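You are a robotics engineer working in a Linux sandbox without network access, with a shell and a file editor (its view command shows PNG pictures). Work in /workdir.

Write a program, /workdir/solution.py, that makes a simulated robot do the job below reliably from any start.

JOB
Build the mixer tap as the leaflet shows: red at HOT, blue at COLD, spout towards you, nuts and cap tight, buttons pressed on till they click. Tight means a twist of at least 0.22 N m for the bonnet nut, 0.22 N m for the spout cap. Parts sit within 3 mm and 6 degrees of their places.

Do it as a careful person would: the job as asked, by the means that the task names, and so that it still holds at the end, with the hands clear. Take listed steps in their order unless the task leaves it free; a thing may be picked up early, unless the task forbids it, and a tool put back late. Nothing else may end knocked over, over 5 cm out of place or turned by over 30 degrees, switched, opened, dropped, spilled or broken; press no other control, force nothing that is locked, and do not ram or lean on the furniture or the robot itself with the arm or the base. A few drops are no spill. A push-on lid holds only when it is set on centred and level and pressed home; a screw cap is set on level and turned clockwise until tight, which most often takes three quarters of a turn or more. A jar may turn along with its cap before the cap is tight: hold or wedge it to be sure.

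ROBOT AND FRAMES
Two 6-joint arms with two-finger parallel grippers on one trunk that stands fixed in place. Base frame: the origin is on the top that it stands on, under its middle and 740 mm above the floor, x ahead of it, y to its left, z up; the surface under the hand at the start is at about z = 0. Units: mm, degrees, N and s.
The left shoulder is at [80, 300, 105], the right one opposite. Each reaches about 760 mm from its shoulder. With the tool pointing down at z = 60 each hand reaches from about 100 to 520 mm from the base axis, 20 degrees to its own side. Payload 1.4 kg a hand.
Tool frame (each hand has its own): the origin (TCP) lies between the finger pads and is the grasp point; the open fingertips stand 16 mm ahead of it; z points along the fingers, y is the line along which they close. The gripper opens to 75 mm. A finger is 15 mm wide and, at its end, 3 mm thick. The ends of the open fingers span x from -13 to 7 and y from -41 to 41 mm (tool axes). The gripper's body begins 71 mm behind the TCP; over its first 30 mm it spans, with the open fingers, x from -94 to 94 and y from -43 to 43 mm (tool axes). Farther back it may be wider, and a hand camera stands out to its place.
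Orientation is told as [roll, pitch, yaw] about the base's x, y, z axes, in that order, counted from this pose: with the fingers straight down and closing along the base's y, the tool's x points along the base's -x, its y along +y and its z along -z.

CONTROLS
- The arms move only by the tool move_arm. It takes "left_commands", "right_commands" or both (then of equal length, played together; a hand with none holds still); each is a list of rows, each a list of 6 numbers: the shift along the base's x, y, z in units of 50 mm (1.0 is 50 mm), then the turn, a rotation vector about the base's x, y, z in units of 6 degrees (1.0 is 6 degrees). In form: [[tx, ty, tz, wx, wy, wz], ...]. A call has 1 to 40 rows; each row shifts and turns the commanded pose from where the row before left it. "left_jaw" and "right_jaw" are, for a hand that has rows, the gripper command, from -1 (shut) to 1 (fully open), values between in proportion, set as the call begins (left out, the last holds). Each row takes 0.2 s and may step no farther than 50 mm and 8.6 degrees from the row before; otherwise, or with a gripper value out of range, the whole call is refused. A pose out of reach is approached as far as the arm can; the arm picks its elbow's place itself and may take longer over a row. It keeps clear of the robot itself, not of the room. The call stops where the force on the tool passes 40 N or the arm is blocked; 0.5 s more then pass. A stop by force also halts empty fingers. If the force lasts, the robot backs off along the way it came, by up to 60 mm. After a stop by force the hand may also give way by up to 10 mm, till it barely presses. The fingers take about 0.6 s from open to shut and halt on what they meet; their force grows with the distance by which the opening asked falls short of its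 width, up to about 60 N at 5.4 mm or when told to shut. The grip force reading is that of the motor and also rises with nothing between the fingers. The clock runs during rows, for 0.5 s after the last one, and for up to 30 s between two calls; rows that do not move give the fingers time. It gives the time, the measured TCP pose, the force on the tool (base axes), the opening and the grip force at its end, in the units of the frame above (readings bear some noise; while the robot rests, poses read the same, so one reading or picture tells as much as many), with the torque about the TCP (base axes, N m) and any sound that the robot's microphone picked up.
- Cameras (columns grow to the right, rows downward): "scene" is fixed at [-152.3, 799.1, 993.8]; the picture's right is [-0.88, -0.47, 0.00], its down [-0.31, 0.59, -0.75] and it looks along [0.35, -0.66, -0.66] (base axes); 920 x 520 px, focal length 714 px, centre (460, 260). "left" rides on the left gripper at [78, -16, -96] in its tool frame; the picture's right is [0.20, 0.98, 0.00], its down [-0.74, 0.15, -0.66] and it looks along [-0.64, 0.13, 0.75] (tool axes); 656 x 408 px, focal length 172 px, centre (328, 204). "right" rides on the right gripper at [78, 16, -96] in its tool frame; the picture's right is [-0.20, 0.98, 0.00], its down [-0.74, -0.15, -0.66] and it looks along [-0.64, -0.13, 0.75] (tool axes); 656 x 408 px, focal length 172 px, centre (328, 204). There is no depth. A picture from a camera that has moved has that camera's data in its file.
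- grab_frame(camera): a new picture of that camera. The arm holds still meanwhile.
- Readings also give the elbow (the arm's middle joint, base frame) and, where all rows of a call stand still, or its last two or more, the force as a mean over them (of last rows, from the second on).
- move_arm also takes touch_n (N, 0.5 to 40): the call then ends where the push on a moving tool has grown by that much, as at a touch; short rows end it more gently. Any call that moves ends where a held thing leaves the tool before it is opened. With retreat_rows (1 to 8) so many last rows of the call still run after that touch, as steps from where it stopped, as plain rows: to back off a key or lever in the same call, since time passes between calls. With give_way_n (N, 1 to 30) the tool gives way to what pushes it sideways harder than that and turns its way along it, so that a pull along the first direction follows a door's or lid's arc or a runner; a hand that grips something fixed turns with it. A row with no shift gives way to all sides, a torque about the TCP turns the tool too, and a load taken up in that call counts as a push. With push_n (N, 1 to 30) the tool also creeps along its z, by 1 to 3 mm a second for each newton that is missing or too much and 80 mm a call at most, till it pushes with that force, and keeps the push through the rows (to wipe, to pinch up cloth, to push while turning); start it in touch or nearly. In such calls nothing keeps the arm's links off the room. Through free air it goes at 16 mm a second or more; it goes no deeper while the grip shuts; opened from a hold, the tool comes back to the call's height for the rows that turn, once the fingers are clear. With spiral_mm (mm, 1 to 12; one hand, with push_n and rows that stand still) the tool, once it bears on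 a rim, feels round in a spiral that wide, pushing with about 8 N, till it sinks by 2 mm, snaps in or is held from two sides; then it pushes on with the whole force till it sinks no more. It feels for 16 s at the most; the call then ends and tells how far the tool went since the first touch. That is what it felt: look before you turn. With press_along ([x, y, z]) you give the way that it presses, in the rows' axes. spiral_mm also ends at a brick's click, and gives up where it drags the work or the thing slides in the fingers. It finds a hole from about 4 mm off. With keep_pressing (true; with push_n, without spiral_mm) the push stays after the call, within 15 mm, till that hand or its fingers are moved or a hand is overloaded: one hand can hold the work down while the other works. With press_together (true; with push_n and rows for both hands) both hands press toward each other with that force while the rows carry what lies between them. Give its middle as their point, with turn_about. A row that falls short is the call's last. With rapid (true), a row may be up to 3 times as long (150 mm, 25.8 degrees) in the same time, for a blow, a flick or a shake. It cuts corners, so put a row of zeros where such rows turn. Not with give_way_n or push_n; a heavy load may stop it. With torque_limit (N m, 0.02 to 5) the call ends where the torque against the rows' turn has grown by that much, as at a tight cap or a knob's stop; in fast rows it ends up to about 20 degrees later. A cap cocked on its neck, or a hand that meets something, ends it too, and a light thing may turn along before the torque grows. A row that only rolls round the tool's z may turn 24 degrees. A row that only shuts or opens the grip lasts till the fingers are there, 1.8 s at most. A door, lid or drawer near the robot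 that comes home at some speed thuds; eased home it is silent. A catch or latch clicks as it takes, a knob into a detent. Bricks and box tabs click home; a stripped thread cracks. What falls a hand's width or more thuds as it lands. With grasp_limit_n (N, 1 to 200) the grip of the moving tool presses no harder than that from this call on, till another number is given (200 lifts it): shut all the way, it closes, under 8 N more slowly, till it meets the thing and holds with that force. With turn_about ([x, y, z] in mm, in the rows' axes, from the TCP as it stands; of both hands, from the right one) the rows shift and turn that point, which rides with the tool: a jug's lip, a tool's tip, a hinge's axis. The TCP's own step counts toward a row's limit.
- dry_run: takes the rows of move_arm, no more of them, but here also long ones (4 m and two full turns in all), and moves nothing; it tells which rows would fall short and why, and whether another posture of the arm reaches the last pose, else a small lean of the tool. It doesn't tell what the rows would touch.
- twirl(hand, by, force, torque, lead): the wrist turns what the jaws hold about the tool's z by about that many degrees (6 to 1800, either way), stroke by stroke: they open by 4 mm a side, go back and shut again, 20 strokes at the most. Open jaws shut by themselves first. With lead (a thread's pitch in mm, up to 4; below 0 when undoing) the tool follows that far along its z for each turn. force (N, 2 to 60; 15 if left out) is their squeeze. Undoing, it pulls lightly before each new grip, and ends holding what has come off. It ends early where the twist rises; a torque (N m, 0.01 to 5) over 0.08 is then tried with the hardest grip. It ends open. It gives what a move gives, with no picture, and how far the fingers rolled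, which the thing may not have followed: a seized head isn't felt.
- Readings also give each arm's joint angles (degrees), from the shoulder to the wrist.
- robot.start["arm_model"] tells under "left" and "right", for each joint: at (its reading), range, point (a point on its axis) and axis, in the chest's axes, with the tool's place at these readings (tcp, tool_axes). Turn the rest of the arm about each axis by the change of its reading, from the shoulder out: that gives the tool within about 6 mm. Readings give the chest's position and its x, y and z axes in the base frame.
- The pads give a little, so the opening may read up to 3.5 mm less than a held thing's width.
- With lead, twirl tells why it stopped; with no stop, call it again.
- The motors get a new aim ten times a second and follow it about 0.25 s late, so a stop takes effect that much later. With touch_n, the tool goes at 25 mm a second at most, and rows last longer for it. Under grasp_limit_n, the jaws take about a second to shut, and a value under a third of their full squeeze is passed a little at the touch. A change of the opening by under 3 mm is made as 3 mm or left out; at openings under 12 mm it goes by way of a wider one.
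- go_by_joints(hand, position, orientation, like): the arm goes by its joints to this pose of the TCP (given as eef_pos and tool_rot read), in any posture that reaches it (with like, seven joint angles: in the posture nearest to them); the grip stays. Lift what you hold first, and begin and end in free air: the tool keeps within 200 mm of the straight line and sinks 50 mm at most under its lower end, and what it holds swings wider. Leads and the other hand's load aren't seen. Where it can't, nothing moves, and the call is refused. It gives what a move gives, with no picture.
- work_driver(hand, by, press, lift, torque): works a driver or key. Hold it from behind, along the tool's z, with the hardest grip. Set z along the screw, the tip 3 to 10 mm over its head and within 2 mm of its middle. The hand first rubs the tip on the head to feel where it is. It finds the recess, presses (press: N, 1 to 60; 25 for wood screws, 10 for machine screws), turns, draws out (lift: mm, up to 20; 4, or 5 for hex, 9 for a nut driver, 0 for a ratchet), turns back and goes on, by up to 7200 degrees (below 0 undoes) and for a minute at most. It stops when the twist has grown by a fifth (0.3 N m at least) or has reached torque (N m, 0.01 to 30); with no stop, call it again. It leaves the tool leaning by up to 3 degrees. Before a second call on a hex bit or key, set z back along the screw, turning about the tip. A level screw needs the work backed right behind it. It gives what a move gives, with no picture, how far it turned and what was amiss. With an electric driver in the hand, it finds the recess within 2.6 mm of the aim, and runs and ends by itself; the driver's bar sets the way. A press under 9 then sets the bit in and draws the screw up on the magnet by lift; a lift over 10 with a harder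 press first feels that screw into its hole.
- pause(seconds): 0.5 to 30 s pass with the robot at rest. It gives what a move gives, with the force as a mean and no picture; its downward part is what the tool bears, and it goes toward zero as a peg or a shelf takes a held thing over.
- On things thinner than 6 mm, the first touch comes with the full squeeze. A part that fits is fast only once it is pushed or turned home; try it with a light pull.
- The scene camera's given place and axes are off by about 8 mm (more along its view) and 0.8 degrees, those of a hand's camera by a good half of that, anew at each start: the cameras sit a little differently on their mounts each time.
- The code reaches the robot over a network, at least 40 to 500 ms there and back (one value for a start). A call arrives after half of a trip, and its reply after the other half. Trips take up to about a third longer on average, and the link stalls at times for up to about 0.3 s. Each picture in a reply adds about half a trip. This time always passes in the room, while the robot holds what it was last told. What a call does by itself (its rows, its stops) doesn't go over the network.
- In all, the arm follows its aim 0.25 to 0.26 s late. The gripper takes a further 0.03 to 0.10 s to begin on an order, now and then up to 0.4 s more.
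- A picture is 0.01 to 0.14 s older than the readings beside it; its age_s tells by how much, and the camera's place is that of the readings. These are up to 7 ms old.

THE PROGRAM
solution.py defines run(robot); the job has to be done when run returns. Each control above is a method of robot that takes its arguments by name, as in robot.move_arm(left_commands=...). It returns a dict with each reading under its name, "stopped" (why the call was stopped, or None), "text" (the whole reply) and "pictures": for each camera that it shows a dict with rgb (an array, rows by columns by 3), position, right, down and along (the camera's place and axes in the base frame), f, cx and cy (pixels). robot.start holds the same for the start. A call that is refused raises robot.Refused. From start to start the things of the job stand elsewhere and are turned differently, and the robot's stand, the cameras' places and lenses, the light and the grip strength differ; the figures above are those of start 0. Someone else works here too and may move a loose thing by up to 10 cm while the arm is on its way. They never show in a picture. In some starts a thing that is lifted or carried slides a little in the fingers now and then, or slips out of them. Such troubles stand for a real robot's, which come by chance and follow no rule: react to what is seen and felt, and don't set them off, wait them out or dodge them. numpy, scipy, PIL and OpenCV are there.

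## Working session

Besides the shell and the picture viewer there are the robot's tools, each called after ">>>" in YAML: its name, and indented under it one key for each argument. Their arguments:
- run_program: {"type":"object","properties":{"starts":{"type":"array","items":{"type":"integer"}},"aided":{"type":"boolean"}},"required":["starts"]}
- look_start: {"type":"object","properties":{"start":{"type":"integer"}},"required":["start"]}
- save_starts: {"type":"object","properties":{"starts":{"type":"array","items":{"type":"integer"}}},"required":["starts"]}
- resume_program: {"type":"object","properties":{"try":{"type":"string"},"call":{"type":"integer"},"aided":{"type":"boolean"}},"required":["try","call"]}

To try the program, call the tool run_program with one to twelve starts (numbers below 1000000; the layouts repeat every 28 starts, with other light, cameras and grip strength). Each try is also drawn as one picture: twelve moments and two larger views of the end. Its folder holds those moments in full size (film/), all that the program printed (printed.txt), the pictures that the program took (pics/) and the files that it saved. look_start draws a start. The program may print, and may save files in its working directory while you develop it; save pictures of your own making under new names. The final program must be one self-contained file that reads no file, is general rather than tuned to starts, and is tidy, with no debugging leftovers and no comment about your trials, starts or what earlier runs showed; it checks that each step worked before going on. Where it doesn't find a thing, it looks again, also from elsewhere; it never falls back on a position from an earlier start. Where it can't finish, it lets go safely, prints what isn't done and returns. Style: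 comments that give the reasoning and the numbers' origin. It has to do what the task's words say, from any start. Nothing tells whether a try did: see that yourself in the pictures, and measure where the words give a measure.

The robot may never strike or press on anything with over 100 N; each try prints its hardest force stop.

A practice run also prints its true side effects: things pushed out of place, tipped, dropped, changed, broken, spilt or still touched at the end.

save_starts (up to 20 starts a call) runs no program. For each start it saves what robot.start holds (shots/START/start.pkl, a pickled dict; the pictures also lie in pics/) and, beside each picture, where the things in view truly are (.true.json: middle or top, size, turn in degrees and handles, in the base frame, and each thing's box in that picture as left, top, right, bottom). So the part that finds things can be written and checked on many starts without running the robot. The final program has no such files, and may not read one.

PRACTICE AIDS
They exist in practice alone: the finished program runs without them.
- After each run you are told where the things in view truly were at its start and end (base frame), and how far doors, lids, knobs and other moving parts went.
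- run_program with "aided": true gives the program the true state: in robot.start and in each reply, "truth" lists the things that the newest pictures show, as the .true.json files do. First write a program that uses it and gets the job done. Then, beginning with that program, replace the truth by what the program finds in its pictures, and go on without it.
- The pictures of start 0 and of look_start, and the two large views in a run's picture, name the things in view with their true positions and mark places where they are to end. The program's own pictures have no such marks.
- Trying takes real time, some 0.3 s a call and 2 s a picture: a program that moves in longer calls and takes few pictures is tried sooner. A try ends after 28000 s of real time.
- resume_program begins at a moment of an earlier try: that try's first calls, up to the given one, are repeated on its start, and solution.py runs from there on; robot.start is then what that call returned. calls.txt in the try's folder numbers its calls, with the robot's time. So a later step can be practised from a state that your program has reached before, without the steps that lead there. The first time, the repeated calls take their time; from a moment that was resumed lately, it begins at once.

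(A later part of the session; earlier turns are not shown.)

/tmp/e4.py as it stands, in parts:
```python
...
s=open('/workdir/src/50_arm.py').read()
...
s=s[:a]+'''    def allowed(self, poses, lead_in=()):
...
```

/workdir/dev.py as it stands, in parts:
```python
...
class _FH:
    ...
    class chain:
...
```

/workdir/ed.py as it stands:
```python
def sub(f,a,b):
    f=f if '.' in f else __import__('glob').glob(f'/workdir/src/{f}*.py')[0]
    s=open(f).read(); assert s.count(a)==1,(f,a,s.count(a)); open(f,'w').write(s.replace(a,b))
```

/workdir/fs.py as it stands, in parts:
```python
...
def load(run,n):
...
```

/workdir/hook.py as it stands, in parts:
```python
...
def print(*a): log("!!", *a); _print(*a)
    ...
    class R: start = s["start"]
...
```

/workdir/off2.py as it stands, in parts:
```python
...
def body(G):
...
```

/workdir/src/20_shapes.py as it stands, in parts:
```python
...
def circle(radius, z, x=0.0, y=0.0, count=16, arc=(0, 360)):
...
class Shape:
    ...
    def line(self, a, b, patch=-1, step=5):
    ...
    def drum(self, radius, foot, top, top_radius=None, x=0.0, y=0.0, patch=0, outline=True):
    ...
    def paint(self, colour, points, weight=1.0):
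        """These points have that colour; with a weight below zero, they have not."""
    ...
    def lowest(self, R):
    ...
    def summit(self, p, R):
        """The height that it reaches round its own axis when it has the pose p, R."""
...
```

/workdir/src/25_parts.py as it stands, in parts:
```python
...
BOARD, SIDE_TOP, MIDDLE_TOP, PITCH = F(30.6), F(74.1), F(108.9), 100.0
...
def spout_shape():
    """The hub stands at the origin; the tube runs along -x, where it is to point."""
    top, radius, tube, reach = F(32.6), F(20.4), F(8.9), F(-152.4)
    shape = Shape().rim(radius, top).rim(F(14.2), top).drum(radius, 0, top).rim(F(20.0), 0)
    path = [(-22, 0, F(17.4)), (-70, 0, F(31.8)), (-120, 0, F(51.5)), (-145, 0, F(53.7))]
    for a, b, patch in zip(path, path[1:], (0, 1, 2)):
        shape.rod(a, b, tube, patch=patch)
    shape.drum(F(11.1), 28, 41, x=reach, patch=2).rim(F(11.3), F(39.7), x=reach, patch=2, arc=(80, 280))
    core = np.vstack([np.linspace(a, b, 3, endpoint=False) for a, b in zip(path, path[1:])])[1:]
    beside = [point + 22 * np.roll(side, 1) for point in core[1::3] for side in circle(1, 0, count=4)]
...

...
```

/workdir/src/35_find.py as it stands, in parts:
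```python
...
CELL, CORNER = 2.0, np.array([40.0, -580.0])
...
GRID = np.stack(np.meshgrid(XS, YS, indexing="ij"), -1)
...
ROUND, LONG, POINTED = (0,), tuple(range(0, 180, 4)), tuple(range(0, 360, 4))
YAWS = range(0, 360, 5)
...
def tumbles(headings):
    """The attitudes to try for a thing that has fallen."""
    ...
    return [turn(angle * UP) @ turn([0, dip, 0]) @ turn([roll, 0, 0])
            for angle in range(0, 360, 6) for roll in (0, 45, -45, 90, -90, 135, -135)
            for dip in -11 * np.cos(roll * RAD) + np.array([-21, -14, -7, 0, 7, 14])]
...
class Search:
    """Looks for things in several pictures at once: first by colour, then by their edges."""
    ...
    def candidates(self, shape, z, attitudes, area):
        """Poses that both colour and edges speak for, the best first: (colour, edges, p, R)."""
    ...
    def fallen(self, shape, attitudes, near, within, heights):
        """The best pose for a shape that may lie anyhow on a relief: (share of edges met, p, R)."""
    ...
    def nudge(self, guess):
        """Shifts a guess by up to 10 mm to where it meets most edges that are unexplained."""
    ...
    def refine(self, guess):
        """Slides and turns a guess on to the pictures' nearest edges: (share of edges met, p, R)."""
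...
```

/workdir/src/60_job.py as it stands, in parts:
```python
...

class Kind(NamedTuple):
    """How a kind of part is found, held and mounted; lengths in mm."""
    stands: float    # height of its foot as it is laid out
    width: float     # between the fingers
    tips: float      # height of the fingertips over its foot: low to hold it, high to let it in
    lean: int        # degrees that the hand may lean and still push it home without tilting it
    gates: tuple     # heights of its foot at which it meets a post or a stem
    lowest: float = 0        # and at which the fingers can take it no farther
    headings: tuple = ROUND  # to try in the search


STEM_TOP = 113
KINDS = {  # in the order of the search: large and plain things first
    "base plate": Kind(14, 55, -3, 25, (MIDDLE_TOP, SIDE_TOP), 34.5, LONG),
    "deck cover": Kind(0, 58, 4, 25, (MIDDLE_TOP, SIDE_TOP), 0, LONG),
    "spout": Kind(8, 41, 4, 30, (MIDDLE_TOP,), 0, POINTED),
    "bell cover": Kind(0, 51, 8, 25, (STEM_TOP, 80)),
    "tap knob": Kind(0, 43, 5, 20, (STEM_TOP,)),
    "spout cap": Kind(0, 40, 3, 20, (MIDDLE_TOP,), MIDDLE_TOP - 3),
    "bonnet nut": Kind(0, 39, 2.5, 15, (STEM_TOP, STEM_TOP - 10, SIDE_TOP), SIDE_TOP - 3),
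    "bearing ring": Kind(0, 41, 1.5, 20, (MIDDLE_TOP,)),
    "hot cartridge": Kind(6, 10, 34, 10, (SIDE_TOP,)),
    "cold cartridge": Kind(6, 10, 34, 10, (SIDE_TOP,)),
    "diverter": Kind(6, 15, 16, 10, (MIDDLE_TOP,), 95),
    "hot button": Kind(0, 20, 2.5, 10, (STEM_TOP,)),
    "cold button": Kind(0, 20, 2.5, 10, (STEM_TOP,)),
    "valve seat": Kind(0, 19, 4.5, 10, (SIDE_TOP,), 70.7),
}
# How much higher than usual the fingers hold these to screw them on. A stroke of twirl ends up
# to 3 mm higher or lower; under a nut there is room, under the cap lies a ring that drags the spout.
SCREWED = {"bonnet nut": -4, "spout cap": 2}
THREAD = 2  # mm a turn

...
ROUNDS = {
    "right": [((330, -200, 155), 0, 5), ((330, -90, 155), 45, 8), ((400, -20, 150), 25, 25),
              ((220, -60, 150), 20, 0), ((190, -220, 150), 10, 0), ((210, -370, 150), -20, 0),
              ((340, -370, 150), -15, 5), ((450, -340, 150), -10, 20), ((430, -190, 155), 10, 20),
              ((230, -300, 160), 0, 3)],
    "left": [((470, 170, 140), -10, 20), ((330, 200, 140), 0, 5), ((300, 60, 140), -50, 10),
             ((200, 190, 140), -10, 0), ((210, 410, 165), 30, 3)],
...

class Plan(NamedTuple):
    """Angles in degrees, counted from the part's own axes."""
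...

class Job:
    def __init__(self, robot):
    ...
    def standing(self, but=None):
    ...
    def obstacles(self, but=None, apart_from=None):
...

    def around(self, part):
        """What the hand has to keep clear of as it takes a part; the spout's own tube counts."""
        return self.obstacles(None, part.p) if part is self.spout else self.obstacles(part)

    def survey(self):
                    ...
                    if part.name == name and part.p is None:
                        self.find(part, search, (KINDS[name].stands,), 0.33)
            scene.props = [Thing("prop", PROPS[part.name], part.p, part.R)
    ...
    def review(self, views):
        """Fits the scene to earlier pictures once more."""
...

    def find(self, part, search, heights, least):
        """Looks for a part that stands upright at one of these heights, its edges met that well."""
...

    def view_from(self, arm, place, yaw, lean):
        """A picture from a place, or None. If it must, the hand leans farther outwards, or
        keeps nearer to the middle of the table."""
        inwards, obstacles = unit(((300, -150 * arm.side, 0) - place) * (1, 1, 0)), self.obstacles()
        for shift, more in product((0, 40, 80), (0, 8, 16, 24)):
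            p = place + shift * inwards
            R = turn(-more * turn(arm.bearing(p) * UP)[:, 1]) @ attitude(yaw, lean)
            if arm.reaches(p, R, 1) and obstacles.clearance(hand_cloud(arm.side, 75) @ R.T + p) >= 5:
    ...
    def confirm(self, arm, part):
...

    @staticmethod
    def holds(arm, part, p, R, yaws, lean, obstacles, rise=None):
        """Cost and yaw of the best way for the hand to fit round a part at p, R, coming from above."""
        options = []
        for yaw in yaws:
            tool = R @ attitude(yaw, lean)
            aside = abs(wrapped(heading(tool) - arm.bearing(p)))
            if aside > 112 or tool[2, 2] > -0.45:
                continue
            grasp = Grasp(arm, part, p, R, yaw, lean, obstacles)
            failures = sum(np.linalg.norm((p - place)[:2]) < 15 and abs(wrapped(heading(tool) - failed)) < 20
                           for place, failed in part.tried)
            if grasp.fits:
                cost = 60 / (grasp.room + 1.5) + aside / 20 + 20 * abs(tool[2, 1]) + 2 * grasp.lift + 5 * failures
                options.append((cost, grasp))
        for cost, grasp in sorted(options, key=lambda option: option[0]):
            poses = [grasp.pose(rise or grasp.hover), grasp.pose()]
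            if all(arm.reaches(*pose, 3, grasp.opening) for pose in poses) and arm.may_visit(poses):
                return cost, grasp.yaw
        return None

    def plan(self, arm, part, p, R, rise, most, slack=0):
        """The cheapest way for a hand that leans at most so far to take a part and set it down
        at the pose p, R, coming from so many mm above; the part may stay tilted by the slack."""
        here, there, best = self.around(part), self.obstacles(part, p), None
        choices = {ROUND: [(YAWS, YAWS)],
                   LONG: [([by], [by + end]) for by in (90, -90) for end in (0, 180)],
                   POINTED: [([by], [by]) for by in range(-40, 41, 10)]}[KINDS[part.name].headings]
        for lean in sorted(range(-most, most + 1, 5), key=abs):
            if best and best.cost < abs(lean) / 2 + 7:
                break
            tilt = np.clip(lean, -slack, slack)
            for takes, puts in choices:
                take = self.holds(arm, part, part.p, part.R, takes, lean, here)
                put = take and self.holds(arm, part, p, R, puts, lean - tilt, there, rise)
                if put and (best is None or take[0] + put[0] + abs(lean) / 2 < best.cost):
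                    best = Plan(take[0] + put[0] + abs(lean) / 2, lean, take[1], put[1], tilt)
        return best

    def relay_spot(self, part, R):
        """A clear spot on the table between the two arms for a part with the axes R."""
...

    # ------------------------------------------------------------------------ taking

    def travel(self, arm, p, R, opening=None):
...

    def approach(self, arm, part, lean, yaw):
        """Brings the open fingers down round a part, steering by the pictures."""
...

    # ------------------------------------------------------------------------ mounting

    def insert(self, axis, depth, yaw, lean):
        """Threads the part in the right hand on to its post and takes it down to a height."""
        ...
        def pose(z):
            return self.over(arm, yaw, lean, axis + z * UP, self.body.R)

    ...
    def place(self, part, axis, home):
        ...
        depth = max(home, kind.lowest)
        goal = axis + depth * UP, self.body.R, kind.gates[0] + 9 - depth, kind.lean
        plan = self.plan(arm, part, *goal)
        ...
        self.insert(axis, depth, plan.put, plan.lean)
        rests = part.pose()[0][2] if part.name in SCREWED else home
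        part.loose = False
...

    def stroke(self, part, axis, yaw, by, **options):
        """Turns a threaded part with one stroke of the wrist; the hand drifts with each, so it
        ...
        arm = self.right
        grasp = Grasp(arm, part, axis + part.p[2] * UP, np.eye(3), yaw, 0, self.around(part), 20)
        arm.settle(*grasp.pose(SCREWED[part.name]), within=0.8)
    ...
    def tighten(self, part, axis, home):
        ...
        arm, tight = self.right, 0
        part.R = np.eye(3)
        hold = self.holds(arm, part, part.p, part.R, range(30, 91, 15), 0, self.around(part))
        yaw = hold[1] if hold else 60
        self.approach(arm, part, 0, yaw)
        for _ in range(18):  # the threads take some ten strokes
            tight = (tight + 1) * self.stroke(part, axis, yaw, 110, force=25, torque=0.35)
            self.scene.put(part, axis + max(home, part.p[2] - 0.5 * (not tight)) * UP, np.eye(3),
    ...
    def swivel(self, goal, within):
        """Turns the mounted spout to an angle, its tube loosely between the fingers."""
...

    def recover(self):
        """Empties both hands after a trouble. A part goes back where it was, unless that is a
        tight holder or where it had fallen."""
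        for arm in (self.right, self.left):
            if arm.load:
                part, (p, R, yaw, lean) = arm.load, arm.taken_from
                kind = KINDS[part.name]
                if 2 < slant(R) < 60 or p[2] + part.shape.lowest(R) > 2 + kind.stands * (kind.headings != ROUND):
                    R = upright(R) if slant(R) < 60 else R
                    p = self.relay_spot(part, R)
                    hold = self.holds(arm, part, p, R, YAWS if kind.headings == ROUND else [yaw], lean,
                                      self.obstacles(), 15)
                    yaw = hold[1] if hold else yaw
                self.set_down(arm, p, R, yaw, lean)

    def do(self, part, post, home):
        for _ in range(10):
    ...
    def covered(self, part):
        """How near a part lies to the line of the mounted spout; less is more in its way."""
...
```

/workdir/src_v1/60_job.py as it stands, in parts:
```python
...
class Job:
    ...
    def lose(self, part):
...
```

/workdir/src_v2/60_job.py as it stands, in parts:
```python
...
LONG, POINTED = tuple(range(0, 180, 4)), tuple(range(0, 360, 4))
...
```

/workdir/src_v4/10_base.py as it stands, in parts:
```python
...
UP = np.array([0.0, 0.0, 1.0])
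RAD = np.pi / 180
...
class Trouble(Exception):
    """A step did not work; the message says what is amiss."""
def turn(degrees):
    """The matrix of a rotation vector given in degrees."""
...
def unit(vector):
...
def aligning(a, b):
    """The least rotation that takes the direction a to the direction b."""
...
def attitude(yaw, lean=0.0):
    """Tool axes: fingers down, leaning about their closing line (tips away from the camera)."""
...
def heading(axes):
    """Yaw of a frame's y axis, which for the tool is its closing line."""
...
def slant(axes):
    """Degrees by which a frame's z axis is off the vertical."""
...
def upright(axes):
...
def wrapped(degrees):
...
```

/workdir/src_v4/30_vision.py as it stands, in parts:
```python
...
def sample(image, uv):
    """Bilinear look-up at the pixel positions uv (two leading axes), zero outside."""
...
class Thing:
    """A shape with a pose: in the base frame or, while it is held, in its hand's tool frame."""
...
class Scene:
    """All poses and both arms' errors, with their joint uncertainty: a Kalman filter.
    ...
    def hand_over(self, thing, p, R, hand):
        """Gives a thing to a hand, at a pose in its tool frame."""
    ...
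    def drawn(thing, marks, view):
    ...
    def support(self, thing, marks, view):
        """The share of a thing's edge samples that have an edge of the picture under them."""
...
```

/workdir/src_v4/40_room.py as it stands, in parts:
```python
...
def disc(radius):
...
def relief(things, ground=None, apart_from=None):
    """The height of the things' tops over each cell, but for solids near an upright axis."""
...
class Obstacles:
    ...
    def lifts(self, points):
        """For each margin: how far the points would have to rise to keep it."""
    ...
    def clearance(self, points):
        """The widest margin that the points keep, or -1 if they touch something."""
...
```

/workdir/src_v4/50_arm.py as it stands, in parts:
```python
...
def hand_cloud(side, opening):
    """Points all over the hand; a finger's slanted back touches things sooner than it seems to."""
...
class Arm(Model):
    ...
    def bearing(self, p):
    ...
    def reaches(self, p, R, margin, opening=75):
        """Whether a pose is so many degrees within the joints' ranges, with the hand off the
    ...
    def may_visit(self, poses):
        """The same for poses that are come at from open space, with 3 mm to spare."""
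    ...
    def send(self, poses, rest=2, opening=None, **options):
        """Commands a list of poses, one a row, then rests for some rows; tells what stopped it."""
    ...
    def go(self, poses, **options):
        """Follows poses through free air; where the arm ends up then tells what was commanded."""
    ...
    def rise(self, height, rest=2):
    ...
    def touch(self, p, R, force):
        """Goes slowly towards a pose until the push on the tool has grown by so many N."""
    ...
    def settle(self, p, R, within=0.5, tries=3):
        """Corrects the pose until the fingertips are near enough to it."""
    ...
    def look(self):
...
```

```bash
cd /workdir; export OMP_NUM_THREADS=1; python3 - <<'E'
from ed import sub
sub('35','''            marks = marks[sample(self.novel[view], Scene.drawn(guess, marks, view)[1][None])[0] > 0]
            met += len(marks) and len(marks) * self.scene.support(guess, marks, view)
            count += len(marks)
''','''            novel = sample(self.novel[view], Scene.drawn(guess, marks, view)[1][None])[0] > 0
            met += novel.any() and novel.sum() * self.scene.support(guess, marks[novel], view)
            count += (novel.sum() + len(marks)) / 2
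''')
E
cat > t19.py <<'E'
from fs import *
for run,n,hub,ax in (('018_start70',8,(329,-248,80),(0,.9,-.3)),('018_start51',7,(410.5,-415,30),(-.29,.96,0))):
    j,part,views=load(run,n); S=Search(j.scene,views); sh=part.shape; H=relief(j.standing(),j.ground)
    isp=S.in_space; L=[]
    S.in_space=lambda *a:(L.append(isp(*a)),L[-1])[1]
    print(S.fallen(sh,tumbles(POINTED),part.last_place,130,H)[:2])
    gs=L[0]; print(len(gs),[(round(float(c),2),p.round().tolist()) for c,p,R in gs[::60]])
    r=[(k,c,p,*S.nudge(Thing('g',sh,p,R))) for k,(c,p,R) in enumerate(gs)]; r.sort(key=lambda g:-g[3]*g[1]**.3)
    for i,(k,c,p,e,g) in enumerate(r):
        if i<4 or (np.linalg.norm(g.p-hub)<22 and g.R[:,2]@ax>.6 and i<150): print(i,k,round(c,2),round(e,2),p.round(),g.p.round(),g.R[:,2],g.R[:,0],S.refine(g)[:2])
E
python3 t19.py | head -40
```

```text
(np.float64(0.5259203606311044), array([ 329.78, -249.36,   84.83]))
500 [(0.96, [432.0, -190.0, 64.0]), (0.79, [462.0, -226.0, 34.0]), (0.74, [464.0, -249.0, 44.0]), (0.71, [432.0, -218.0, 64.0]), (0.68, [300.0, -249.0, 67.0]), (0.66, [474.0, -153.0, 46.0]), (0.64, [479.0, -189.0, 24.0]), (0.63, [459.0, -185.0, 46.0]), (0.62, [313.0, -244.0, 62.0])]
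0 143 0.73 0.3 [ 326. -247.   90.] [ 329. -247.   86.] [ 0.01  0.73 -0.69] [0.95 0.2  0.23] (np.float64(0.2960769800148038), array([ 329.41, -247.42,   86.16]))
1 319 0.65 0.26 [ 333. -247.   83.] [ 337. -248.   82.] [-0.07  0.71 -0.7 ] [0.97 0.21 0.11] (np.float64(0.28264132066033015), array([ 336.6 , -247.98,   83.35]))
2 465 0.62 0.24 [ 335. -240.   83.] [ 336. -241.   77.] [-0.15  0.7  -0.7 ] [0.95 0.31 0.11] (np.float64(0.24659645517595682), array([ 335.94, -240.66,   77.01]))
3 270 0.67 0.24 [454. -87.  51.] [444. -89.  42.] [ 0.71 -0.01 -0.71] [ 0.    1.   -0.01] (np.float64(0.36121054344288966), array([446.17, -88.68,  40.3 ]))
27 342 0.65 0.21 [ 337. -251.   81.] [ 334. -248.   72.] [-0.31  0.95  0.  ] [0.89 0.29 0.36] (np.float64(0.25628967787444157), array([ 334.31, -248.21,   74.8 ]))
(np.float64(0.4777415852334419), array([ 369.3 , -414.7 ,   34.64]))
500 [(0.96, [458.0, -188.0, 56.0]), (0.89, [480.0, -159.0, 78.0]), (0.83, [485.0, -331.0, 21.0]), (0.81, [491.0, -164.0, 24.0]), (0.79, [355.0, -385.0, 31.0]), (0.77, [244.0, -368.0, 61.0]), (0.76, [469.0, -193.0, 75.0]), (0.74, [452.0, -227.0, 75.0]), (0.73, [249.0, -399.0, 49.0])]
0 273 0.78 0.37 [ 245. -360.   58.] [ 243. -355.   62.] [-0.22 -0.68 -0.7 ] [-0.97  0.21  0.11] (np.float64(0.340165721761884), array([ 243.04, -355.51,   58.96]))
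1 380 0.75 0.37 [ 228. -373.   44.] [ 224. -373.   37.] [ 0.1  -0.71 -0.7 ] [-0.99  0.   -0.14] (np.float64(0.4493260109835247), array([ 220.56, -374.06,   34.05]))
2 108 0.85 0.34 [ 242. -346.   95.] [ 234. -345.   88.] [-0.31 -0.66 -0.69] [-0.95  0.2   0.23] (np.float64(0.3090822634331907), array([ 234.03, -345.95,   90.14]))
3 231 0.79 0.34 [ 248. -367.   68.] [ 242. -359.   70.] [-0.15 -0.7  -0.7 ] [-0.99  0.1   0.11] (np.float64(0.3565640194489465), array([ 241.34, -359.57,   70.94]))
10 102 0.86 0.32 [ 409. -408.   46.] [ 399. -399.   36.] [-0.25  0.68 -0.68] [ 0.96  0.1  -0.26] (np.float64(0.31649616368286443), array([ 398.91, -398.78,   36.73]))
11 397 0.75 0.33 [ 405. -408.   39.] [ 398. -401.   36.] [-0.33  0.68 -0.66] [ 0.92  0.1  -0.37] (np.float64(0.33810539141029544), array([ 399.77, -400.11,   35.49]))
28 408 0.75 0.3 [ 409. -410.   49.] [ 408. -403.   40.] [-0.26  0.71 -0.66] [ 0.93  0.   -0.37] (np.float64(0.2870680044593088), array([ 406.59, -403.17,   41.34]))
31 274 0.78 0.29 [ 406. -404.   24.] [ 403. -411.   14.] [-0.08  0.7   0.71] [0.99 0.1  0.01] (np.float64(0.30511060259344014), array([ 404.12, -412.92,   17.2 ]))
34 283 0.78 0.29 [ 410. -406.   24.] [ 410. -408.   25.] [-0.32  0.65  0.68] [0.95 0.2  0.26] (np.float64(0.4042179261862917), array([ 411.75, -408.56,   27.05]))
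38 268 0.78 0.28 [ 404. -410.   24.] [ 403. -415.   18.] [-0.01  0.71  0.71] [1.   0.   0.01] (np.float64(0.34628601638910916), array([ 404.31, -416.49,   17.31]))
42 321 0.77 0.28 [ 402. -405.   22.] [ 402. -414.   12.] [0.08 0.71 0.7 ] [ 0.99  0.   -0.11] (np.float64(0.3080507377685736), array([ 402.88, -416.67,   13.78]))
44 195 0.8 0.27 [ 408. -408.   26.] [ 404. -408.   18.] [-0.17  0.69  0.7 ] [0.99 0.1  0.14] (np.float64(0.2710101286613742), array([ 404.65, -408.09,   14.13]))
47 296 0.77 0.27 [ 405. -412.   27.] [ 400. -416.   18.] [0.15 0.7  0.7 ] [ 0.99 -0.1  -0.11] (np.float64(0.33481558985090243), array([ 401.59, -415.8 ,   18.2 ]))
```

View /workdir/v/b.png

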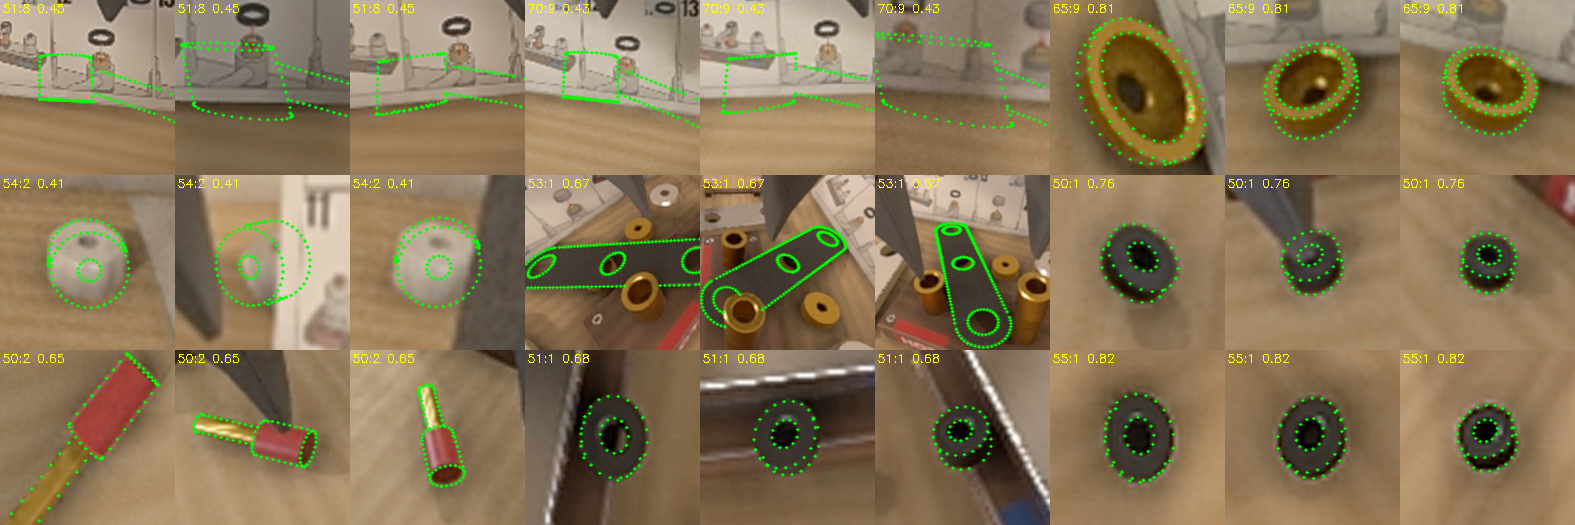

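```bash
cd /workdir; export OMP_NUM_THREADS=1; python3 - <<'E'
from ed import sub
sub('35','''        steep = heights > np.maximum(known, 45)  # the leaflet and the walls: nothing rests on them
''','''        # The leaflet, down to its foot, and the walls: nothing rests on them.
        steep = (cv2.dilate(np.uint8(heights > np.maximum(known, 45)), disc(30)) > 0) & (heights > known)
''')
sub('25','for side in circle(1, 0, count=4)]','for side in circle(1, 0, count=8)]')
sub('25','''.paint("pale", beside, -0.6)''','''.paint("pale", beside, -0.5)''')
E
python3 t19.py | head -30 | cut -c1-250
```

```text
(np.float64(0.5252626313156579), array([ 329.89, -249.29,   84.66]))
500 [(0.74, [326.0, -247.0, 90.0]), (0.61, [300.0, -246.0, 85.0]), (0.59, [324.0, -245.0, 89.0]), (0.57, [317.0, -239.0, 146.0]), (0.56, [335.0, -157.0, 57.0]), (0.55, [327.0, -241.0, 74.0]), (0.54, [331.0, -268.0, 106.0]), (0.54, [324.0, -251.0, 66.
0 0 0.74 0.3 [ 326. -247.   90.] [ 329. -247.   86.] [ 0.01  0.73 -0.69] [0.95 0.2  0.23] (np.float64(0.2960769800148038), array([ 329.41, -247.42,   86.16]))
1 10 0.66 0.27 [ 333. -247.   78.] [ 337. -248.   82.] [-0.07  0.71 -0.7 ] [0.97 0.21 0.11] (np.float64(0.28264132066033015), array([ 336.6 , -247.98,   83.35]))
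2 138 0.58 0.27 [ 333. -238.   90.] [ 331. -235.   87.] [-0.06 -0.72 -0.69] [ 0.93 -0.3   0.23] (np.float64(0.26409344845099036), array([ 331.96, -233.98,   84.08]))
3 46 0.62 0.25 [ 339. -253.   76.] [ 338. -251.   80.] [-0.08  0.7  -0.71] [ 0.99  0.1  -0.01] (np.float64(0.23040320560981717), array([ 338.2 , -251.42,   78.74]))
5 22 0.63 0.24 [ 330. -254.   95.] [ 330. -254.   85.] [ 0.09  0.72 -0.69] [0.97 0.1  0.23] (np.float64(0.32945736434108525), array([ 329.69, -251.64,   85.19]))
6 116 0.59 0.24 [ 323. -260.   90.] [ 328. -254.   86.] [ 0.16  0.71 -0.69] [0.97 0.   0.23] (np.float64(0.21819985122737415), array([ 328.88, -254.44,   87.92]))
7 136 0.58 0.24 [ 335. -240.   83.] [ 336. -241.   77.] [-0.15  0.7  -0.7 ] [0.95 0.31 0.11] (np.float64(0.24659645517595682), array([ 335.94, -240.66,   77.01]))
8 41 0.62 0.24 [ 337. -253.   88.] [ 337. -250.   82.] [ 0.    0.71 -0.7 ] [0.99 0.1  0.11] (np.float64(0.30422953252535245), array([ 336.24, -252.04,   80.9 ]))
9 194 0.57 0.24 [ 338. -260.   76.] [ 336. -254.   78.] [-0.01  0.71 -0.71] [ 1.    0.   -0.01] (np.float64(0.25106703489831783), array([ 337.12, -253.58,   76.79]))
12 126 0.58 0.23 [ 340. -265.   83.] [ 334. -255.   78.] [ 0.08  0.71 -0.7 ] [0.99 0.   0.11] (np.float64(0.21739130434782608), array([ 333.03, -254.81,   80.05]))
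13 152 0.58 0.23 [ 341. -246.   76.] [ 336. -245.   86.] [-0.16  0.69 -0.71] [ 0.98  0.21 -0.01] (np.float64(0.20717534108135421), array([ 334.28, -244.52,   87.98]))
20 9 0.66 0.21 [ 332. -251.   76.] [ 335. -247.   70.] [-0.31  0.95  0.  ] [0.89 0.29 0.36] (np.float64(0.2359739947026246), array([ 335.78, -247.14,   71.75]))
23 316 0.55 0.22 [ 340. -243.   74.] [ 338. -241.   64.] [-0.41  0.91  0.  ] [0.89 0.39 0.24] (np.float64(0.24278047533861485), array([ 337.73, -241.75,   67.76]))
25 162 0.57 0.21 [ 329. -243.   76.] [ 337. -241.   66.] [-0.41  0.91  0.  ] [0.85 0.38 0.36] (np.float64(0.2683049147442327), array([ 337.53, -241.82,   68.57]))
29 413 0.54 0.21 [ 318. -235.   90.] [ 328. -242.   81.] [-0.06  0.72 -0.69] [0.93 0.3  0.23] (np.float64(0.24694501018329937), array([ 329.03, -240.47,   81.99]))
46 141 0.58 0.18 [ 338. -251.   74.] [ 336. -243.   72.] [-0.31  0.95  0.  ] [0.92 0.3  0.24] (np.float64(0.21063189568706117), array([ 335.8 , -243.55,   70.61]))
49 147 0.58 0.17 [ 341. -258.   69.] [ 336. -253.   72.] [-0.21  0.98  0.  ] [0.95 0.2  0.24] (np.float64(0.2064572809136833), array([ 335.04, -252.48,   71.92]))
57 2 0.7 0.15 [ 341. -258.   76.] [ 336. -252.   75.] [-0.21  0.98  0.  ] [0.91 0.19 0.36] (np.float64(0.2919534773320674), array([ 332.89, -252.97,   77.38]))
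(np.float64(0.7516177202588352), array([ 410.58, -415.05,   30.07]))
500 [(0.86, [401.0, -405.0, 58.0]), (0.74, [408.0, -408.0, 26.0]), (0.71, [232.0, -349.0, 58.0]), (0.7, [284.0, -392.0, 61.0]), (0.69, [299.0, -126.0, 108.0]), (0.68, [274.0, -406.0, 28.0]), (0.67, [289.0, -235.0, 120.0]), (0.66, [311.0, -155.0, 93.0
0 27 0.77 0.58 [ 405. -411.   37.] [ 411. -416.   27.] [-0.31  0.95  0.  ] [0.94 0.31 0.12] (np.float64(0.7423038728897716), array([ 410.52, -414.9 ,   29.97]))
1 79 0.73 0.54 [ 410. -411.   30.] [ 411. -414.   29.] [-0.31  0.95  0.  ] [0.95 0.31 0.  ] (np.float64(0.6210729821169647), array([ 410.41, -414.97,   29.48]))
2 141 0.71 0.5 [ 408. -408.   33.] [ 408. -414.   29.] [-0.21  0.98  0.  ] [ 0.97  0.21 -0.12] (np.float64(0.5986000482741974), array([ 409.56, -414.93,   29.86]))
3 61 0.74 0.44 [ 417. -408.   27.] [ 414. -412.   28.] [-0.41  0.91  0.  ] [0.91 0.4  0.12] (np.float64(0.5032663924510041), array([ 412.88, -413.26,   29.63]))
4 85 0.73 0.44 [ 406. -415.   31.] [ 407. -417.   27.] [-0.1   0.99  0.  ] [ 0.96  0.1  -0.24] (np.float64(0.5146002872187649), array([ 407.96, -416.51,   29.18]))
6 43 0.75 0.37 [ 406. -403.   44.] [ 405. -401.   45.] [-0.41  0.91  0.  ] [0.89 0.39 0.24] (np.float64(0.37306201550387597), array([ 404.79, -402.13,   45.06]))
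16 14 0.79 0.32 [ 409. -408.   46.] [ 399. -399.   36.] [-0.25  0.68 -0.68] [ 0.96  0.1  -0.26] (np.float64(0.31649616368286443), array([ 398.91, -398.78,   36.73]))
33 6 0.82 0.29 [ 405. -411.   49.] [ 407. -401.   45.] [-0.31  0.95  0.  ] [0.92 0.3  0.24] (np.float64(0.3273882237967261), array([ 407.33, -402.01,   44.58]))
```

```bash
cd /workdir; export OMP_NUM_THREADS=1; cat > /tmp/edit1.py <<'E'
from ed import sub
def between(f,a,b,new):
    f=__import__('glob').glob(f'/workdir/src/{f}*.py')[0]; s=open(f).read(); i=s.index(a); k=s.index(b,i); open(f,'w').write(s[:i]+new+s[k:])
sub('25','.drum(radius, 0, top).rim(F(20.0), 0)\n','.drum(radius, 0, top).rim(F(20.0), 0).rim(F(14.2), 0)\n')
sub('35','for roll in (0, 45, -45, 90, -90, 135, -135)','for roll in range(-150, 151, 30)')
between('60','class Kind(NamedTuple)','# How much higher than usual','''class Kind(NamedTuple):
    """How a kind of part is found, held and mounted; lengths in mm."""
    stands: float    # height of its foot as it is laid out
    width: float     # between the fingers
    tips: float      # height of the fingertips over its foot: low to hold it, high to let it in
    spare: float     # how much higher they may be if something is in the way
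    lean: int        # degrees that the hand may lean and still push it home without tilting it
    gates: tuple     # heights of its foot at which it meets a post or a stem
    lowest: float = 0        # and at which the fingers can take it no farther
    headings: tuple = ROUND  # to try in the search


STEM_TOP = 113
KINDS = {  # in the order of the search: large and plain things first
    "base plate": Kind(14, 55, -3, 4.7, 40, (MIDDLE_TOP, SIDE_TOP), 34.5, LONG),
    "deck cover": Kind(0, 58, 4, 6, 40, (MIDDLE_TOP, SIDE_TOP), 0, LONG),
    "spout": Kind(8, 41, 4, 8, 35, (MIDDLE_TOP,), 0, POINTED),
    "bell cover": Kind(0, 51, 8, 10, 25, (STEM_TOP, 80)),
    "tap knob": Kind(0, 43, 5, 10, 20, (STEM_TOP,)),
    "spout cap": Kind(0, 40, 3, 5, 20, (MIDDLE_TOP,), MIDDLE_TOP - 3),
    "bonnet nut": Kind(0, 39, 2.5, 6, 15, (STEM_TOP, STEM_TOP - 10, SIDE_TOP), SIDE_TOP - 3),
    "bearing ring": Kind(0, 41, 1.5, 3.3, 20, (MIDDLE_TOP,)),
    "hot cartridge": Kind(6, 10, 34, 12, 10, (SIDE_TOP,)),
    "cold cartridge": Kind(6, 10, 34, 12, 10, (SIDE_TOP,)),
    "diverter": Kind(6, 15, 16, 5, 10, (MIDDLE_TOP,), 95),
    "hot button": Kind(0, 20, 2.5, 4, 10, (STEM_TOP,)),
    "cold button": Kind(0, 20, 2.5, 4, 10, (STEM_TOP,)),
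    "valve seat": Kind(0, 19, 4.5, 2.3, 10, (SIDE_TOP,), 70.7),
}
REVERSIBLE = ("valve seat", "bearing ring", "diverter")  # their two ends are alike
OVER = turn([0, 180, 0])
''')
sub('60','''    "left": [((470, 170, 140), -10, 20), ((330''','''    "left": [((540, 200, 120), -20, 35), ((470, 170, 140), -10, 20), ((330''')
between('60','class Plan(NamedTuple)','class Job:','''class Handle(NamedTuple):
    """A stretch of a part that the fingers can close on, in the part's frame."""
    tips: np.ndarray  # the point of its axis that the fingertips reach down to
    axes: np.ndarray  # z is that axis
    width: float
    spare: float


def usual_handle(part):
    kind = KINDS[part.name]
    return Handle(kind.tips * UP, np.eye(3), kind.width, kind.spare)


def handles(part):
    """Where a part can be taken as it lies now, to be put somewhere else."""
    usual = usual_handle(part)
    if part.name == "spout":  # the tube serves to roll it, and if the hub is hemmed in
        tube = [Handle(np.array([x, 0, 10.8 - 0.3 * x]), aligning(UP, np.array([1, 0, -0.3])), 18, 3)
                for x in (-60, -85)]
        return [usual] * int(slant(part.R) < 35) + tube
    if KINDS[part.name].headings == LONG:
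        return [usual._replace(tips=usual.tips + (0, y, 0)) for y in (0, 45, -45)]
    if slant(part.R) > 135:
        return [usual._replace(tips=(part.shape.top - min(6, 0.2 * part.shape.top)) * UP, axes=OVER)]
    return [usual]


class Hold(NamedTuple):
    """How the hand sits on a handle: its yaw about the axis and its lean from it, in degrees."""
    handle: Handle
    yaw: float
    lean: float

    def axes(self):
        return self.handle.axes @ attitude(self.yaw, self.lean)

    def centre(self):
        """The pads' last 5 mm lie on the axis; a fingertip is 14 mm wide."""
        height = 5 * np.cos(self.lean * RAD) + 7 * abs(np.sin(self.lean * RAD))
        return self.handle.tips + height * self.handle.axes[:, 2]


class Plan(NamedTuple):
    cost: float
    take: Hold
    put: Hold
    tilt: float  # degrees by which the part is still tilted when it is let go


class Grasp:
    """The hand round a part that has the pose p, R, opened wider than the part by the gape."""

    def __init__(self, arm, part, p, R, hold, obstacles, gape=10):
        self.hold, self.opening, self.R = hold, min(75, hold.handle.width + gape), R @ hold.axes()
        self.p = p + R @ hold.centre() - 11 * self.R[:, 2]
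        self.up = unit(UP - self.R[2, 1] * self.R[:, 1])  # the steepest way out, along the pads
        # The fingertips stay 1 mm above what is under them, the rest 3 degrees off the table.
        cloud = hand_cloud(arm.side, self.opening)
        points = cloud @ self.R.T + self.p
        low = -(points[:, 2] + 0.06 * cloud[:, 2]).min()
        self.lift = max(0, obstacles.lifts(points)[0] + 1.6, low) / self.up[2]
        self.p = self.p + min(self.lift, 12) * self.up
        self.room = obstacles.clearance(cloud @ self.R.T + self.p)
        along = abs(self.up @ R @ hold.handle.axes[:, 2])
        self.fits = (self.room >= 0 and self.lift * along < hold.handle.spare
                     and self.lift ** 2 * (1 - along ** 2) < 4.7 ** 2)  # the pads still cover the axis
        top = max(part.shape.summit(p, R), (p + R @ hold.centre())[2] + hold.handle.width / 2 * (along < 0.7))
        self.hover = (top + 8 - (self.p + 16 * self.R[:, 2])[2]) / self.up[2]

    def pose(self, up=0.0):
        return self.p + up * self.up, self.R


''')
between('60','    def find(self, part, search, heights, least)','    def view_from(','''    def find(self, part, search):
        """Looks for a part that stands as it was laid out."""
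        kind = KINDS[part.name]
        attitudes = [turn(angle * UP) for angle in kind.headings]
        found = search.candidates(part.shape, kind.stands, attitudes, relief(self.standing()) < kind.stands + 3)
        found = [guess for guess in found if guess[0] > 0.45 and guess[1] > 0.33]
        if found:
            self.scene.put(part, *max(found, key=lambda guess: guess[0] * guess[1] ** 2)[2:], (2, 2, 0.2, 0, 0, 1))

    def seek(self, part):
        """Looks for a part in any pose: round where it was lost, then all over the table."""
        part.sought, views = True, []
        everywhere = [(arm, np.array(place, float), yaw, lean) for arm in (self.right, self.left)
                      for place, yaw, lean in ROUNDS[arm.name]]

        def search(stops, near, within):
            views.extend(filter(None, (self.view_from(*stop) for stop in stops)))
            return Search(self.scene, views).fallen(part.shape, tumbles(KINDS[part.name].headings), near,
                                                    within, relief(self.standing(), self.ground))

        for stops, within in ((self.three_sides(part.last_place, 150), 130), (everywhere, 700)):
            score, p, R = search(stops, part.last_place, within)
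            if 0.3 < score < 0.7:  # clutter scores up to 0.45, a clear view of the part over 0.7
                score, p, R = search(self.three_sides(p + R @ part.shape.cloud.mean(0), 105), p, 50)
            if score > 0.45:
                if part.name in REVERSIBLE and slant(R) > 90:
                    p, R = p + part.shape.top * R[:, 2], R @ OVER
                if abs(R[2, 2]) > 0.99 and p[2] + part.shape.lowest(R) < 3 and part is not self.spout:
                    R = aligning(R[:, 2], np.sign(R[2, 2]) * UP) @ R  # flat on the table
                    self.scene.put(part, np.r_[p[:2], -part.shape.lowest(R)], R, (2, 2, 0.2, 0, 0, 1))
                else:
                    self.scene.put(part, p, R, (1.5, 1.5, 1.5, 4, 4, 4))
                return self.review(views)

    def three_sides(self, near, height):
        """Viewpoints round a place, for the nearer hand."""
        arm = self.right if near[1] < 30 else self.left
        base = arm.chain.points[0] * (1, 1, 0)
        out = (near - base) * (1, 1, 0)
        above = base + np.clip(np.linalg.norm(out) - 20, 170, 460) * unit(out) + height * UP
        return [(arm, above, arm.bearing(near) + yaw, 5) for yaw in (70, 0, -70)]

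''')
sub('60','self.find(part, search, (KINDS[name].stands,), 0.33)','self.find(part, search)')
sub('60','''        """A picture from a place, or None. If it must, the hand leans farther outwards, or
        keeps nearer to the middle of the table."""''','''        """A picture from a place, or None. If it must, the hand leans farther outwards, or
        keeps higher or nearer to the middle of the table."""''')
sub('60','''        for shift, more in product((0, 40, 80), (0, 8, 16, 24)):
            p = place + shift * inwards
''','''        for shift, height, more in product((0, 40, 80), (place[2], 150), (0, 8, 16, 24, 32)):
            p = np.r_[(place + shift * inwards)[:2], height]
''')
between('60','    @staticmethod\n    def holds(','    # ------------------------------------------------------------------------ taking','''    @staticmethod
    def best_grasp(arm, part, p, R, holds, obstacles, rise=None):
        """The cost of the best of some holds on a part at p, R, coming from above, and its grasp."""
        options = []
        for hold in holds:
            tool = R @ hold.axes()
            aside = abs(wrapped(heading(tool) - arm.bearing(p + R @ hold.centre())))
            if aside > 112 or tool[2, 2] > -0.45:
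                continue
            grasp = Grasp(arm, part, p, R, hold, obstacles)
            failures = sum(np.linalg.norm((p - place)[:2]) < 15 and abs(wrapped(heading(tool) - failed)) < 20
                           for place, failed in part.tried)
            if grasp.fits:
                cost = 60 / (grasp.room + 1.5) + aside / 20 + 20 * abs(tool[2, 1]) + 2 * grasp.lift + 5 * failures
                options.append((cost, grasp))
        for cost, grasp in sorted(options, key=lambda option: option[0]):
            poses = [grasp.pose(rise or grasp.hover), grasp.pose()]
            if all(arm.reaches(*pose, 3, grasp.opening) for pose in poses) and arm.may_visit(poses):
                return cost, grasp
        return None

    def plan(self, arm, part, handle, p, R, rise, most, slack=0):
        """The cheapest way for a hand that leans at most so far from a handle's axis to take a
        part and set it down at the pose p, R, coming from so many mm above. The part may stay
        tilted by the slack."""
        here, there, best = self.around(part, handle), self.obstacles(part, p if p[2] > BOARD - 1 else None), None
        choices = {ROUND: [(YAWS, YAWS)],
                   LONG: [([by], [by + end]) for by in (90, -90) for end in (0, 180)],
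                   POINTED: [([by], [by]) for by in (YAWS if handle.tips[0] else range(-40, 41, 10))]}
        slopes = np.array([slant(axes @ handle.axes) for axes in (part.R, R)])

        def effort(lean):
            """The nearer to straight down the hand points, the better."""
            return np.abs(abs(lean) - slopes).sum() / 4

        for lean in sorted(range(-most, most + 1, 5), key=effort):
            if best and best.cost < effort(lean) + 7:
                break
            tilt = np.clip(lean - np.sign(lean) * slopes[1], -slack, slack)
            for takes, puts in choices[KINDS[part.name].headings]:
                take = self.best_grasp(arm, part, part.p, part.R, [Hold(handle, yaw, lean) for yaw in takes], here)
                if take:
                    held = handle._replace(spare=min(handle.spare, max(4.7, take[1].lift + 1)))
                    put = self.best_grasp(arm, part, p, R, [Hold(held, yaw, lean - tilt) for yaw in puts], there, rise)
                    if put and (best is None or take[0] + put[0] + effort(lean) < best.cost):
                        best = Plan(take[0] + put[0] + effort(lean), take[1].hold, put[1].hold, tilt)
        return best

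    def relay_spot(self, part, R, shun=None):
        """A clear spot on the table between the two arms for a part with the axes R, or None."""
        free = (relief(self.standing(part), self.ground) == 0).astype(np.uint8)
        room = np.minimum(cv2.distanceTransform(free, cv2.DIST_L2, 5) * CELL, 35)
        cloud = part.shape.cloud @ R.T
        footprint = np.zeros((201, 201), np.uint8)
        cv2.fillConvexPoly(footprint, cv2.convexHull((cloud[:, 1::-1] / CELL + 100.5).astype(np.int32)), 1)
        room = cv2.erode(room, footprint)
        merit = room - 0.2 * np.linalg.norm(GRID + cloud[:, :2].mean(0) - (240, 0), axis=2) - 999 * (room < 5)
        if shun is not None:
            merit -= 999 * (np.linalg.norm(GRID - shun[:2], axis=2) < 110)
        if merit.max() > -999:
            return np.r_[GRID[np.unravel_index(merit.argmax(), merit.shape)], -part.shape.lowest(R)]
        return None

    def rests(self, part):
        """The attitudes to leave a part in, the best first, each with the limits for plan().

        The hand rights a toppled part by leaning one way as it takes it and the other way as it
        sets it down. That turns it by a right angle at most and works only for some ways of lying,
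        so it may be laid such a way first."""
        if part is self.spout:  # off its cradle it stands on its nozzle, 11 degrees nose down
            return [(turn(way * UP) @ turn([0, -11, 0]), 110, 0) for way in (0, 40, -40, 80, -80)]
        if KINDS[part.name].headings == LONG:
            return [(turn(way * UP) @ upright(part.R), 45, 0) for way in (0, 30, -30, 60, -60, 90)]
        if slant(part.R) < 30:
            return [(upright(part.R), 55, 0)]
        tipping = np.arctan2(part.shape.cloud[:, 0].max(), part.shape.top / 2) / RAD
        lying = [aligning(UP, turn(way * UP)[:, 0]) for way in (240, 0, 120, 45, 60, 180, 300)]
        if slant(part.R) > 135:
            return [(R, 60, 0.45 * (90 - tipping)) for R in lying] + [(OVER, 55, 0)]
        return [(upright(part.R), 75, 0.45 * tipping)] + [(R, 120, 0) for R in lying]

''')
sub('60','''    def around(self, part):
        """What the hand has to keep clear of as it takes a part; the spout's own tube counts."""
        return self.obstacles(None, part.p) if part is self.spout else self.obstacles(part)
''','''    def around(self, part, handle):
        """What the hand has to keep clear of as it takes a part; at the spout's hub, the tube counts."""
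        return self.obstacles(None, part.p) if part is self.spout and not handle.tips[0] else self.obstacles(part)
''')
between('60','    def approach(self','    # ------------------------------------------------------------------------ mounting','''    def approach(self, arm, part, hold):
        """Brings the open fingers down round a part, steering by the pictures."""
        around = self.around(part, hold.handle)

        def grasp():
            return Grasp(arm, part, part.p, part.R, hold, around, gape)

        for gape in (22, 16, 10):
            if grasp().fits and grasp().room >= 5:
                break
        part.tried.append((part.p, heading(grasp().R)))
        top = grasp().hover
        self.travel(arm, *grasp().pose(top), grasp().opening)
        self.confirm(arm, part)
        arm.settle(*grasp().pose(top), within=gape / 4 - 1, tries=2)
        arm.go(arm.line(*grasp().pose(2.5), 10))
        self.confirm(arm, part)
        arm.settle(*grasp().pose(), within=0.8)

    def take(self, arm, part, hold):
        self.approach(arm, part, hold)
        opening, handle = arm.opening, hold.handle
        arm.send([], rest=5, opening=0, grasp_limit_n=200 if part is self.spout or handle.tips[1] else 40)
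        if abs(arm.opening + 1.5 - handle.width) > 4:  # the pads give by about 1.5 mm
            arm.send([], rest=4, opening=opening)
            part.lose()
            raise Trouble(f"the fingers did not close on the {part.name}")
        # The pads centre the handle and square it to themselves.
        centre, R = (part.p + part.R @ hold.centre() - arm.p) @ arm.R, arm.R.T @ part.R
        axis = R @ handle.axes[:, 2]
        R = aligning(axis, axis * (1, 0, 1)) @ R
        if KINDS[part.name].headings == LONG:
            R = aligning(R[:, 0], np.array([0, np.sign(R[1, 0]), 0])) @ R
        arm.load, arm.gripped, arm.taken_from = part, arm.opening, (part.p, part.R, hold)
        self.scene.hand_over(part, centre * (1, 0, 1) - R @ hold.centre(), R, arm)
        arm.rise(15, rest=1)
        arm.look()
        part.firm = max(part.support or 0, 0.5)

    @staticmethod
    def over(arm, hold, p, R):
        """The tool's pose that brings the part it holds to the pose p, R."""
        part, tool = arm.load, R @ hold.axes()
        tool = aligning(tool @ part.R[:, 2], R[:, 2]) @ tool
        if KINDS[part.name].headings != ROUND:
            off = heading((tool @ part.R).T @ R)
            tool = turn(wrapped(2 * off) / 2 * R[:, 2]) @ tool
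        return p - tool @ part.p, tool

    def let_go(self, arm, p, R, spread):
        """Opens the fingers and takes them off the part, which comes to rest at p with the slant of R."""
        part, arm.load = arm.load, None
        held = part.pose()[1]
        self.scene.put(part, p, aligning(held[:, 2], R[:, 2]) @ held, spread)
        arm.send([], rest=4, opening=min(75, arm.gripped + 11.5))
        self.withdraw(arm, part)

    @staticmethod
    def withdraw(arm, part):
        """Draws the open fingers up along their pads till they are clear of a part."""
        up = unit(UP - arm.R[2, 1] * arm.R[:, 1])
        height = max(8, part.shape.summit(part.p, part.R) + 10 - (arm.p + 16 * arm.R[:, 2])[2])
        arm.go(arm.line(arm.p + height / up[2] * up, arm.R, min(10, height / 2.5)))

    def set_down(self, arm, p, R, hold, tilt=0):
        """Leaves the held part at the pose p, R; from a tilt it rocks there by itself."""
        part, held = arm.load, hold._replace(lean=hold.lean + tilt)
        tilted = R @ hold.axes() @ held.axes().T
        rim = part.shape.lowest(R) - part.shape.lowest(tilted)

        def pose(z):
            return self.over(arm, held, p + (rim + z) * UP, tilted)

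        self.travel(arm, *pose(12))
        arm.look()
        arm.settle(*pose(6), within=1.5, tries=2)
        arm.touch(*pose(-2), 6)
        spread = (3, 3, 0.2, 0, 0, 1) if abs(R[2, 2]) > 0.996 else (3, 3, 1, 4, 4, 4)
        self.let_go(arm, np.r_[part.pose()[0][:2], p[2]], R, spread)
        self.confirm(arm, part)

    def move_aside(self, part, shun=None):
        """Moves a part to a clear spot, righting it as far as that goes; tells whether a hand could."""
        for (R, *limits), handle in product(self.rests(part), handles(part)):
            spot = self.relay_spot(part, R, shun)
            if spot is None:
                continue
            plans = [(self.plan(arm, part, handle, spot, R, 15, *limits), arm) for arm in (self.left, self.right)]
            plans = [(plan, arm) for plan, arm in plans if plan]
            if plans:
                plan, arm = min(plans, key=lambda pair: pair[0].cost)
                turned = max(slant(part.R), slant(R)) > 30
                self.take(arm, part, plan.take)
                self.set_down(arm, spot, R, plan.put, plan.tilt)
                if turned:  # it may have rolled, or its ends may have been mistaken for each other
                    part.lose()
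                    self.seek(part)
                if part.p is None:
                    raise Trouble(f"the {part.name} has got away")
                return True
        return False

    def relay(self, part):
        """Moves a part to where the right hand can take it well, or else what hems it in."""
        def apart(other):
            ours, theirs = (thing.shape.cloud[::3] @ thing.R.T + thing.p for thing in (part, other))
            return np.linalg.norm(ours[:, None, :2] - theirs[:, :2], axis=2).min()

        others = sorted((other for other in self.standing(part) if other.loose and apart(other) < 50), key=apart)
        if not (self.move_aside(part) or any(self.move_aside(other, part.p) for other in others)):
            part.lose()  # a new look may show it otherwise
            raise Trouble(f"neither hand can take the {part.name}")

''')
sub('60','def insert(self, axis, depth, yaw, lean):','def insert(self, axis, depth, hold):')
sub('60','return self.over(arm, yaw, lean, axis + z * UP, self.body.R)','return self.over(arm, hold, axis + z * UP, self.body.R)')
between('60','        goal = axis + depth * UP, self.body.R','        rests = part.pose()','''
        def direct():
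            return self.plan(arm, part, usual_handle(part), axis + depth * UP, self.body.R,
                             kind.gates[0] + 9 - depth, kind.lean)

        plan = direct()
        if not self.spout.loose and self.covered(part) < 90 and (plan is None or plan.cost > 30):
            self.swivel(45 * np.sign((part.p - axis) @ self.body.R[:, 1]), within=6)
            plan = direct()
        for _ in range(4):
            if plan is None:
                self.relay(part)
                plan = direct()
        if plan is None:
            raise Trouble(f"the hand finds no way to mount the {part.name}")
        self.take(arm, part, plan.take)
        self.insert(axis, depth, plan.put)
''')
sub('60','''    def stroke(self, part, axis, yaw, by, **options):''','''    def stroke(self, part, axis, hold, by, **options):''')
sub('60','np.eye(3), yaw, 0, self.around(part), 20)','np.eye(3), hold, self.obstacles(part), 20)')
sub('60','''        hold = self.holds(arm, part, part.p, part.R, range(30, 91, 15), 0, self.around(part))
        yaw = hold[1] if hold else 60
        self.approach(arm, part, 0, yaw)
''','''        holds = [Hold(usual_handle(part), yaw, 0) for yaw in (60, 30, 45, 75, 90)]
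        best = self.best_grasp(arm, part, part.p, part.R, holds, self.obstacles(part))
        hold = best[1].hold if best else holds[0]
        self.approach(arm, part, hold)
''')
sub('60','self.stroke(part, axis, yaw, 110,','self.stroke(part, axis, hold, 110,')
sub('60','''        part.R = np.eye(3)
        self.approach(self.right, part, 0, -50)
        self.stroke(part, axis, -50, -110, force=60)
''','''        part.R, hold = np.eye(3), Hold(usual_handle(part), -50, 0)
        self.approach(self.right, part, hold)
        self.stroke(part, axis, hold, -110, force=60)
''')
between('60','    def recover(self)','    def do(self','''    def recover(self):
        """Empties both hands after a trouble. A part goes back where it was, unless that is a
        tight holder or it had fallen on to something."""
        for arm in (self.right, self.left):
            if arm.load:
                part, (p, R, hold) = arm.load, arm.taken_from
                kind = KINDS[part.name]
                if kind.headings == ROUND and (2 < slant(R) < 60 or p[2] + part.shape.lowest(R) > 2):
                    flat = upright(R) if slant(R) < 60 else R
                    spot, holds = self.relay_spot(part, flat), [hold._replace(yaw=yaw) for yaw in YAWS]
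                    best = spot is not None and self.best_grasp(arm, part, spot, flat, holds, self.obstacles(), 15)
                    if best:
                        p, R, hold = spot, flat, best[1].hold
                self.set_down(arm, p, R, hold)

''')
E
python3 /tmp/edit1.py; grep -n "holds(\|self.around(\|\.lean\b" src/60_job.py | cut -c1-150
```

```text
99:        return self.handle.axes @ attitude(self.yaw, self.lean)
103:        height = 5 * np.cos(self.lean * RAD) + 7 * abs(np.sin(self.lean * RAD))
303:        here, there, best = self.around(part, handle), self.obstacles(part, p if p[2] > BOARD - 1 else None), None
372:        around = self.around(part, hold.handle)
436:        part, held = arm.load, hold._replace(lean=hold.lean + tilt)
535:                             kind.gates[0] + 9 - depth, kind.lean)
```

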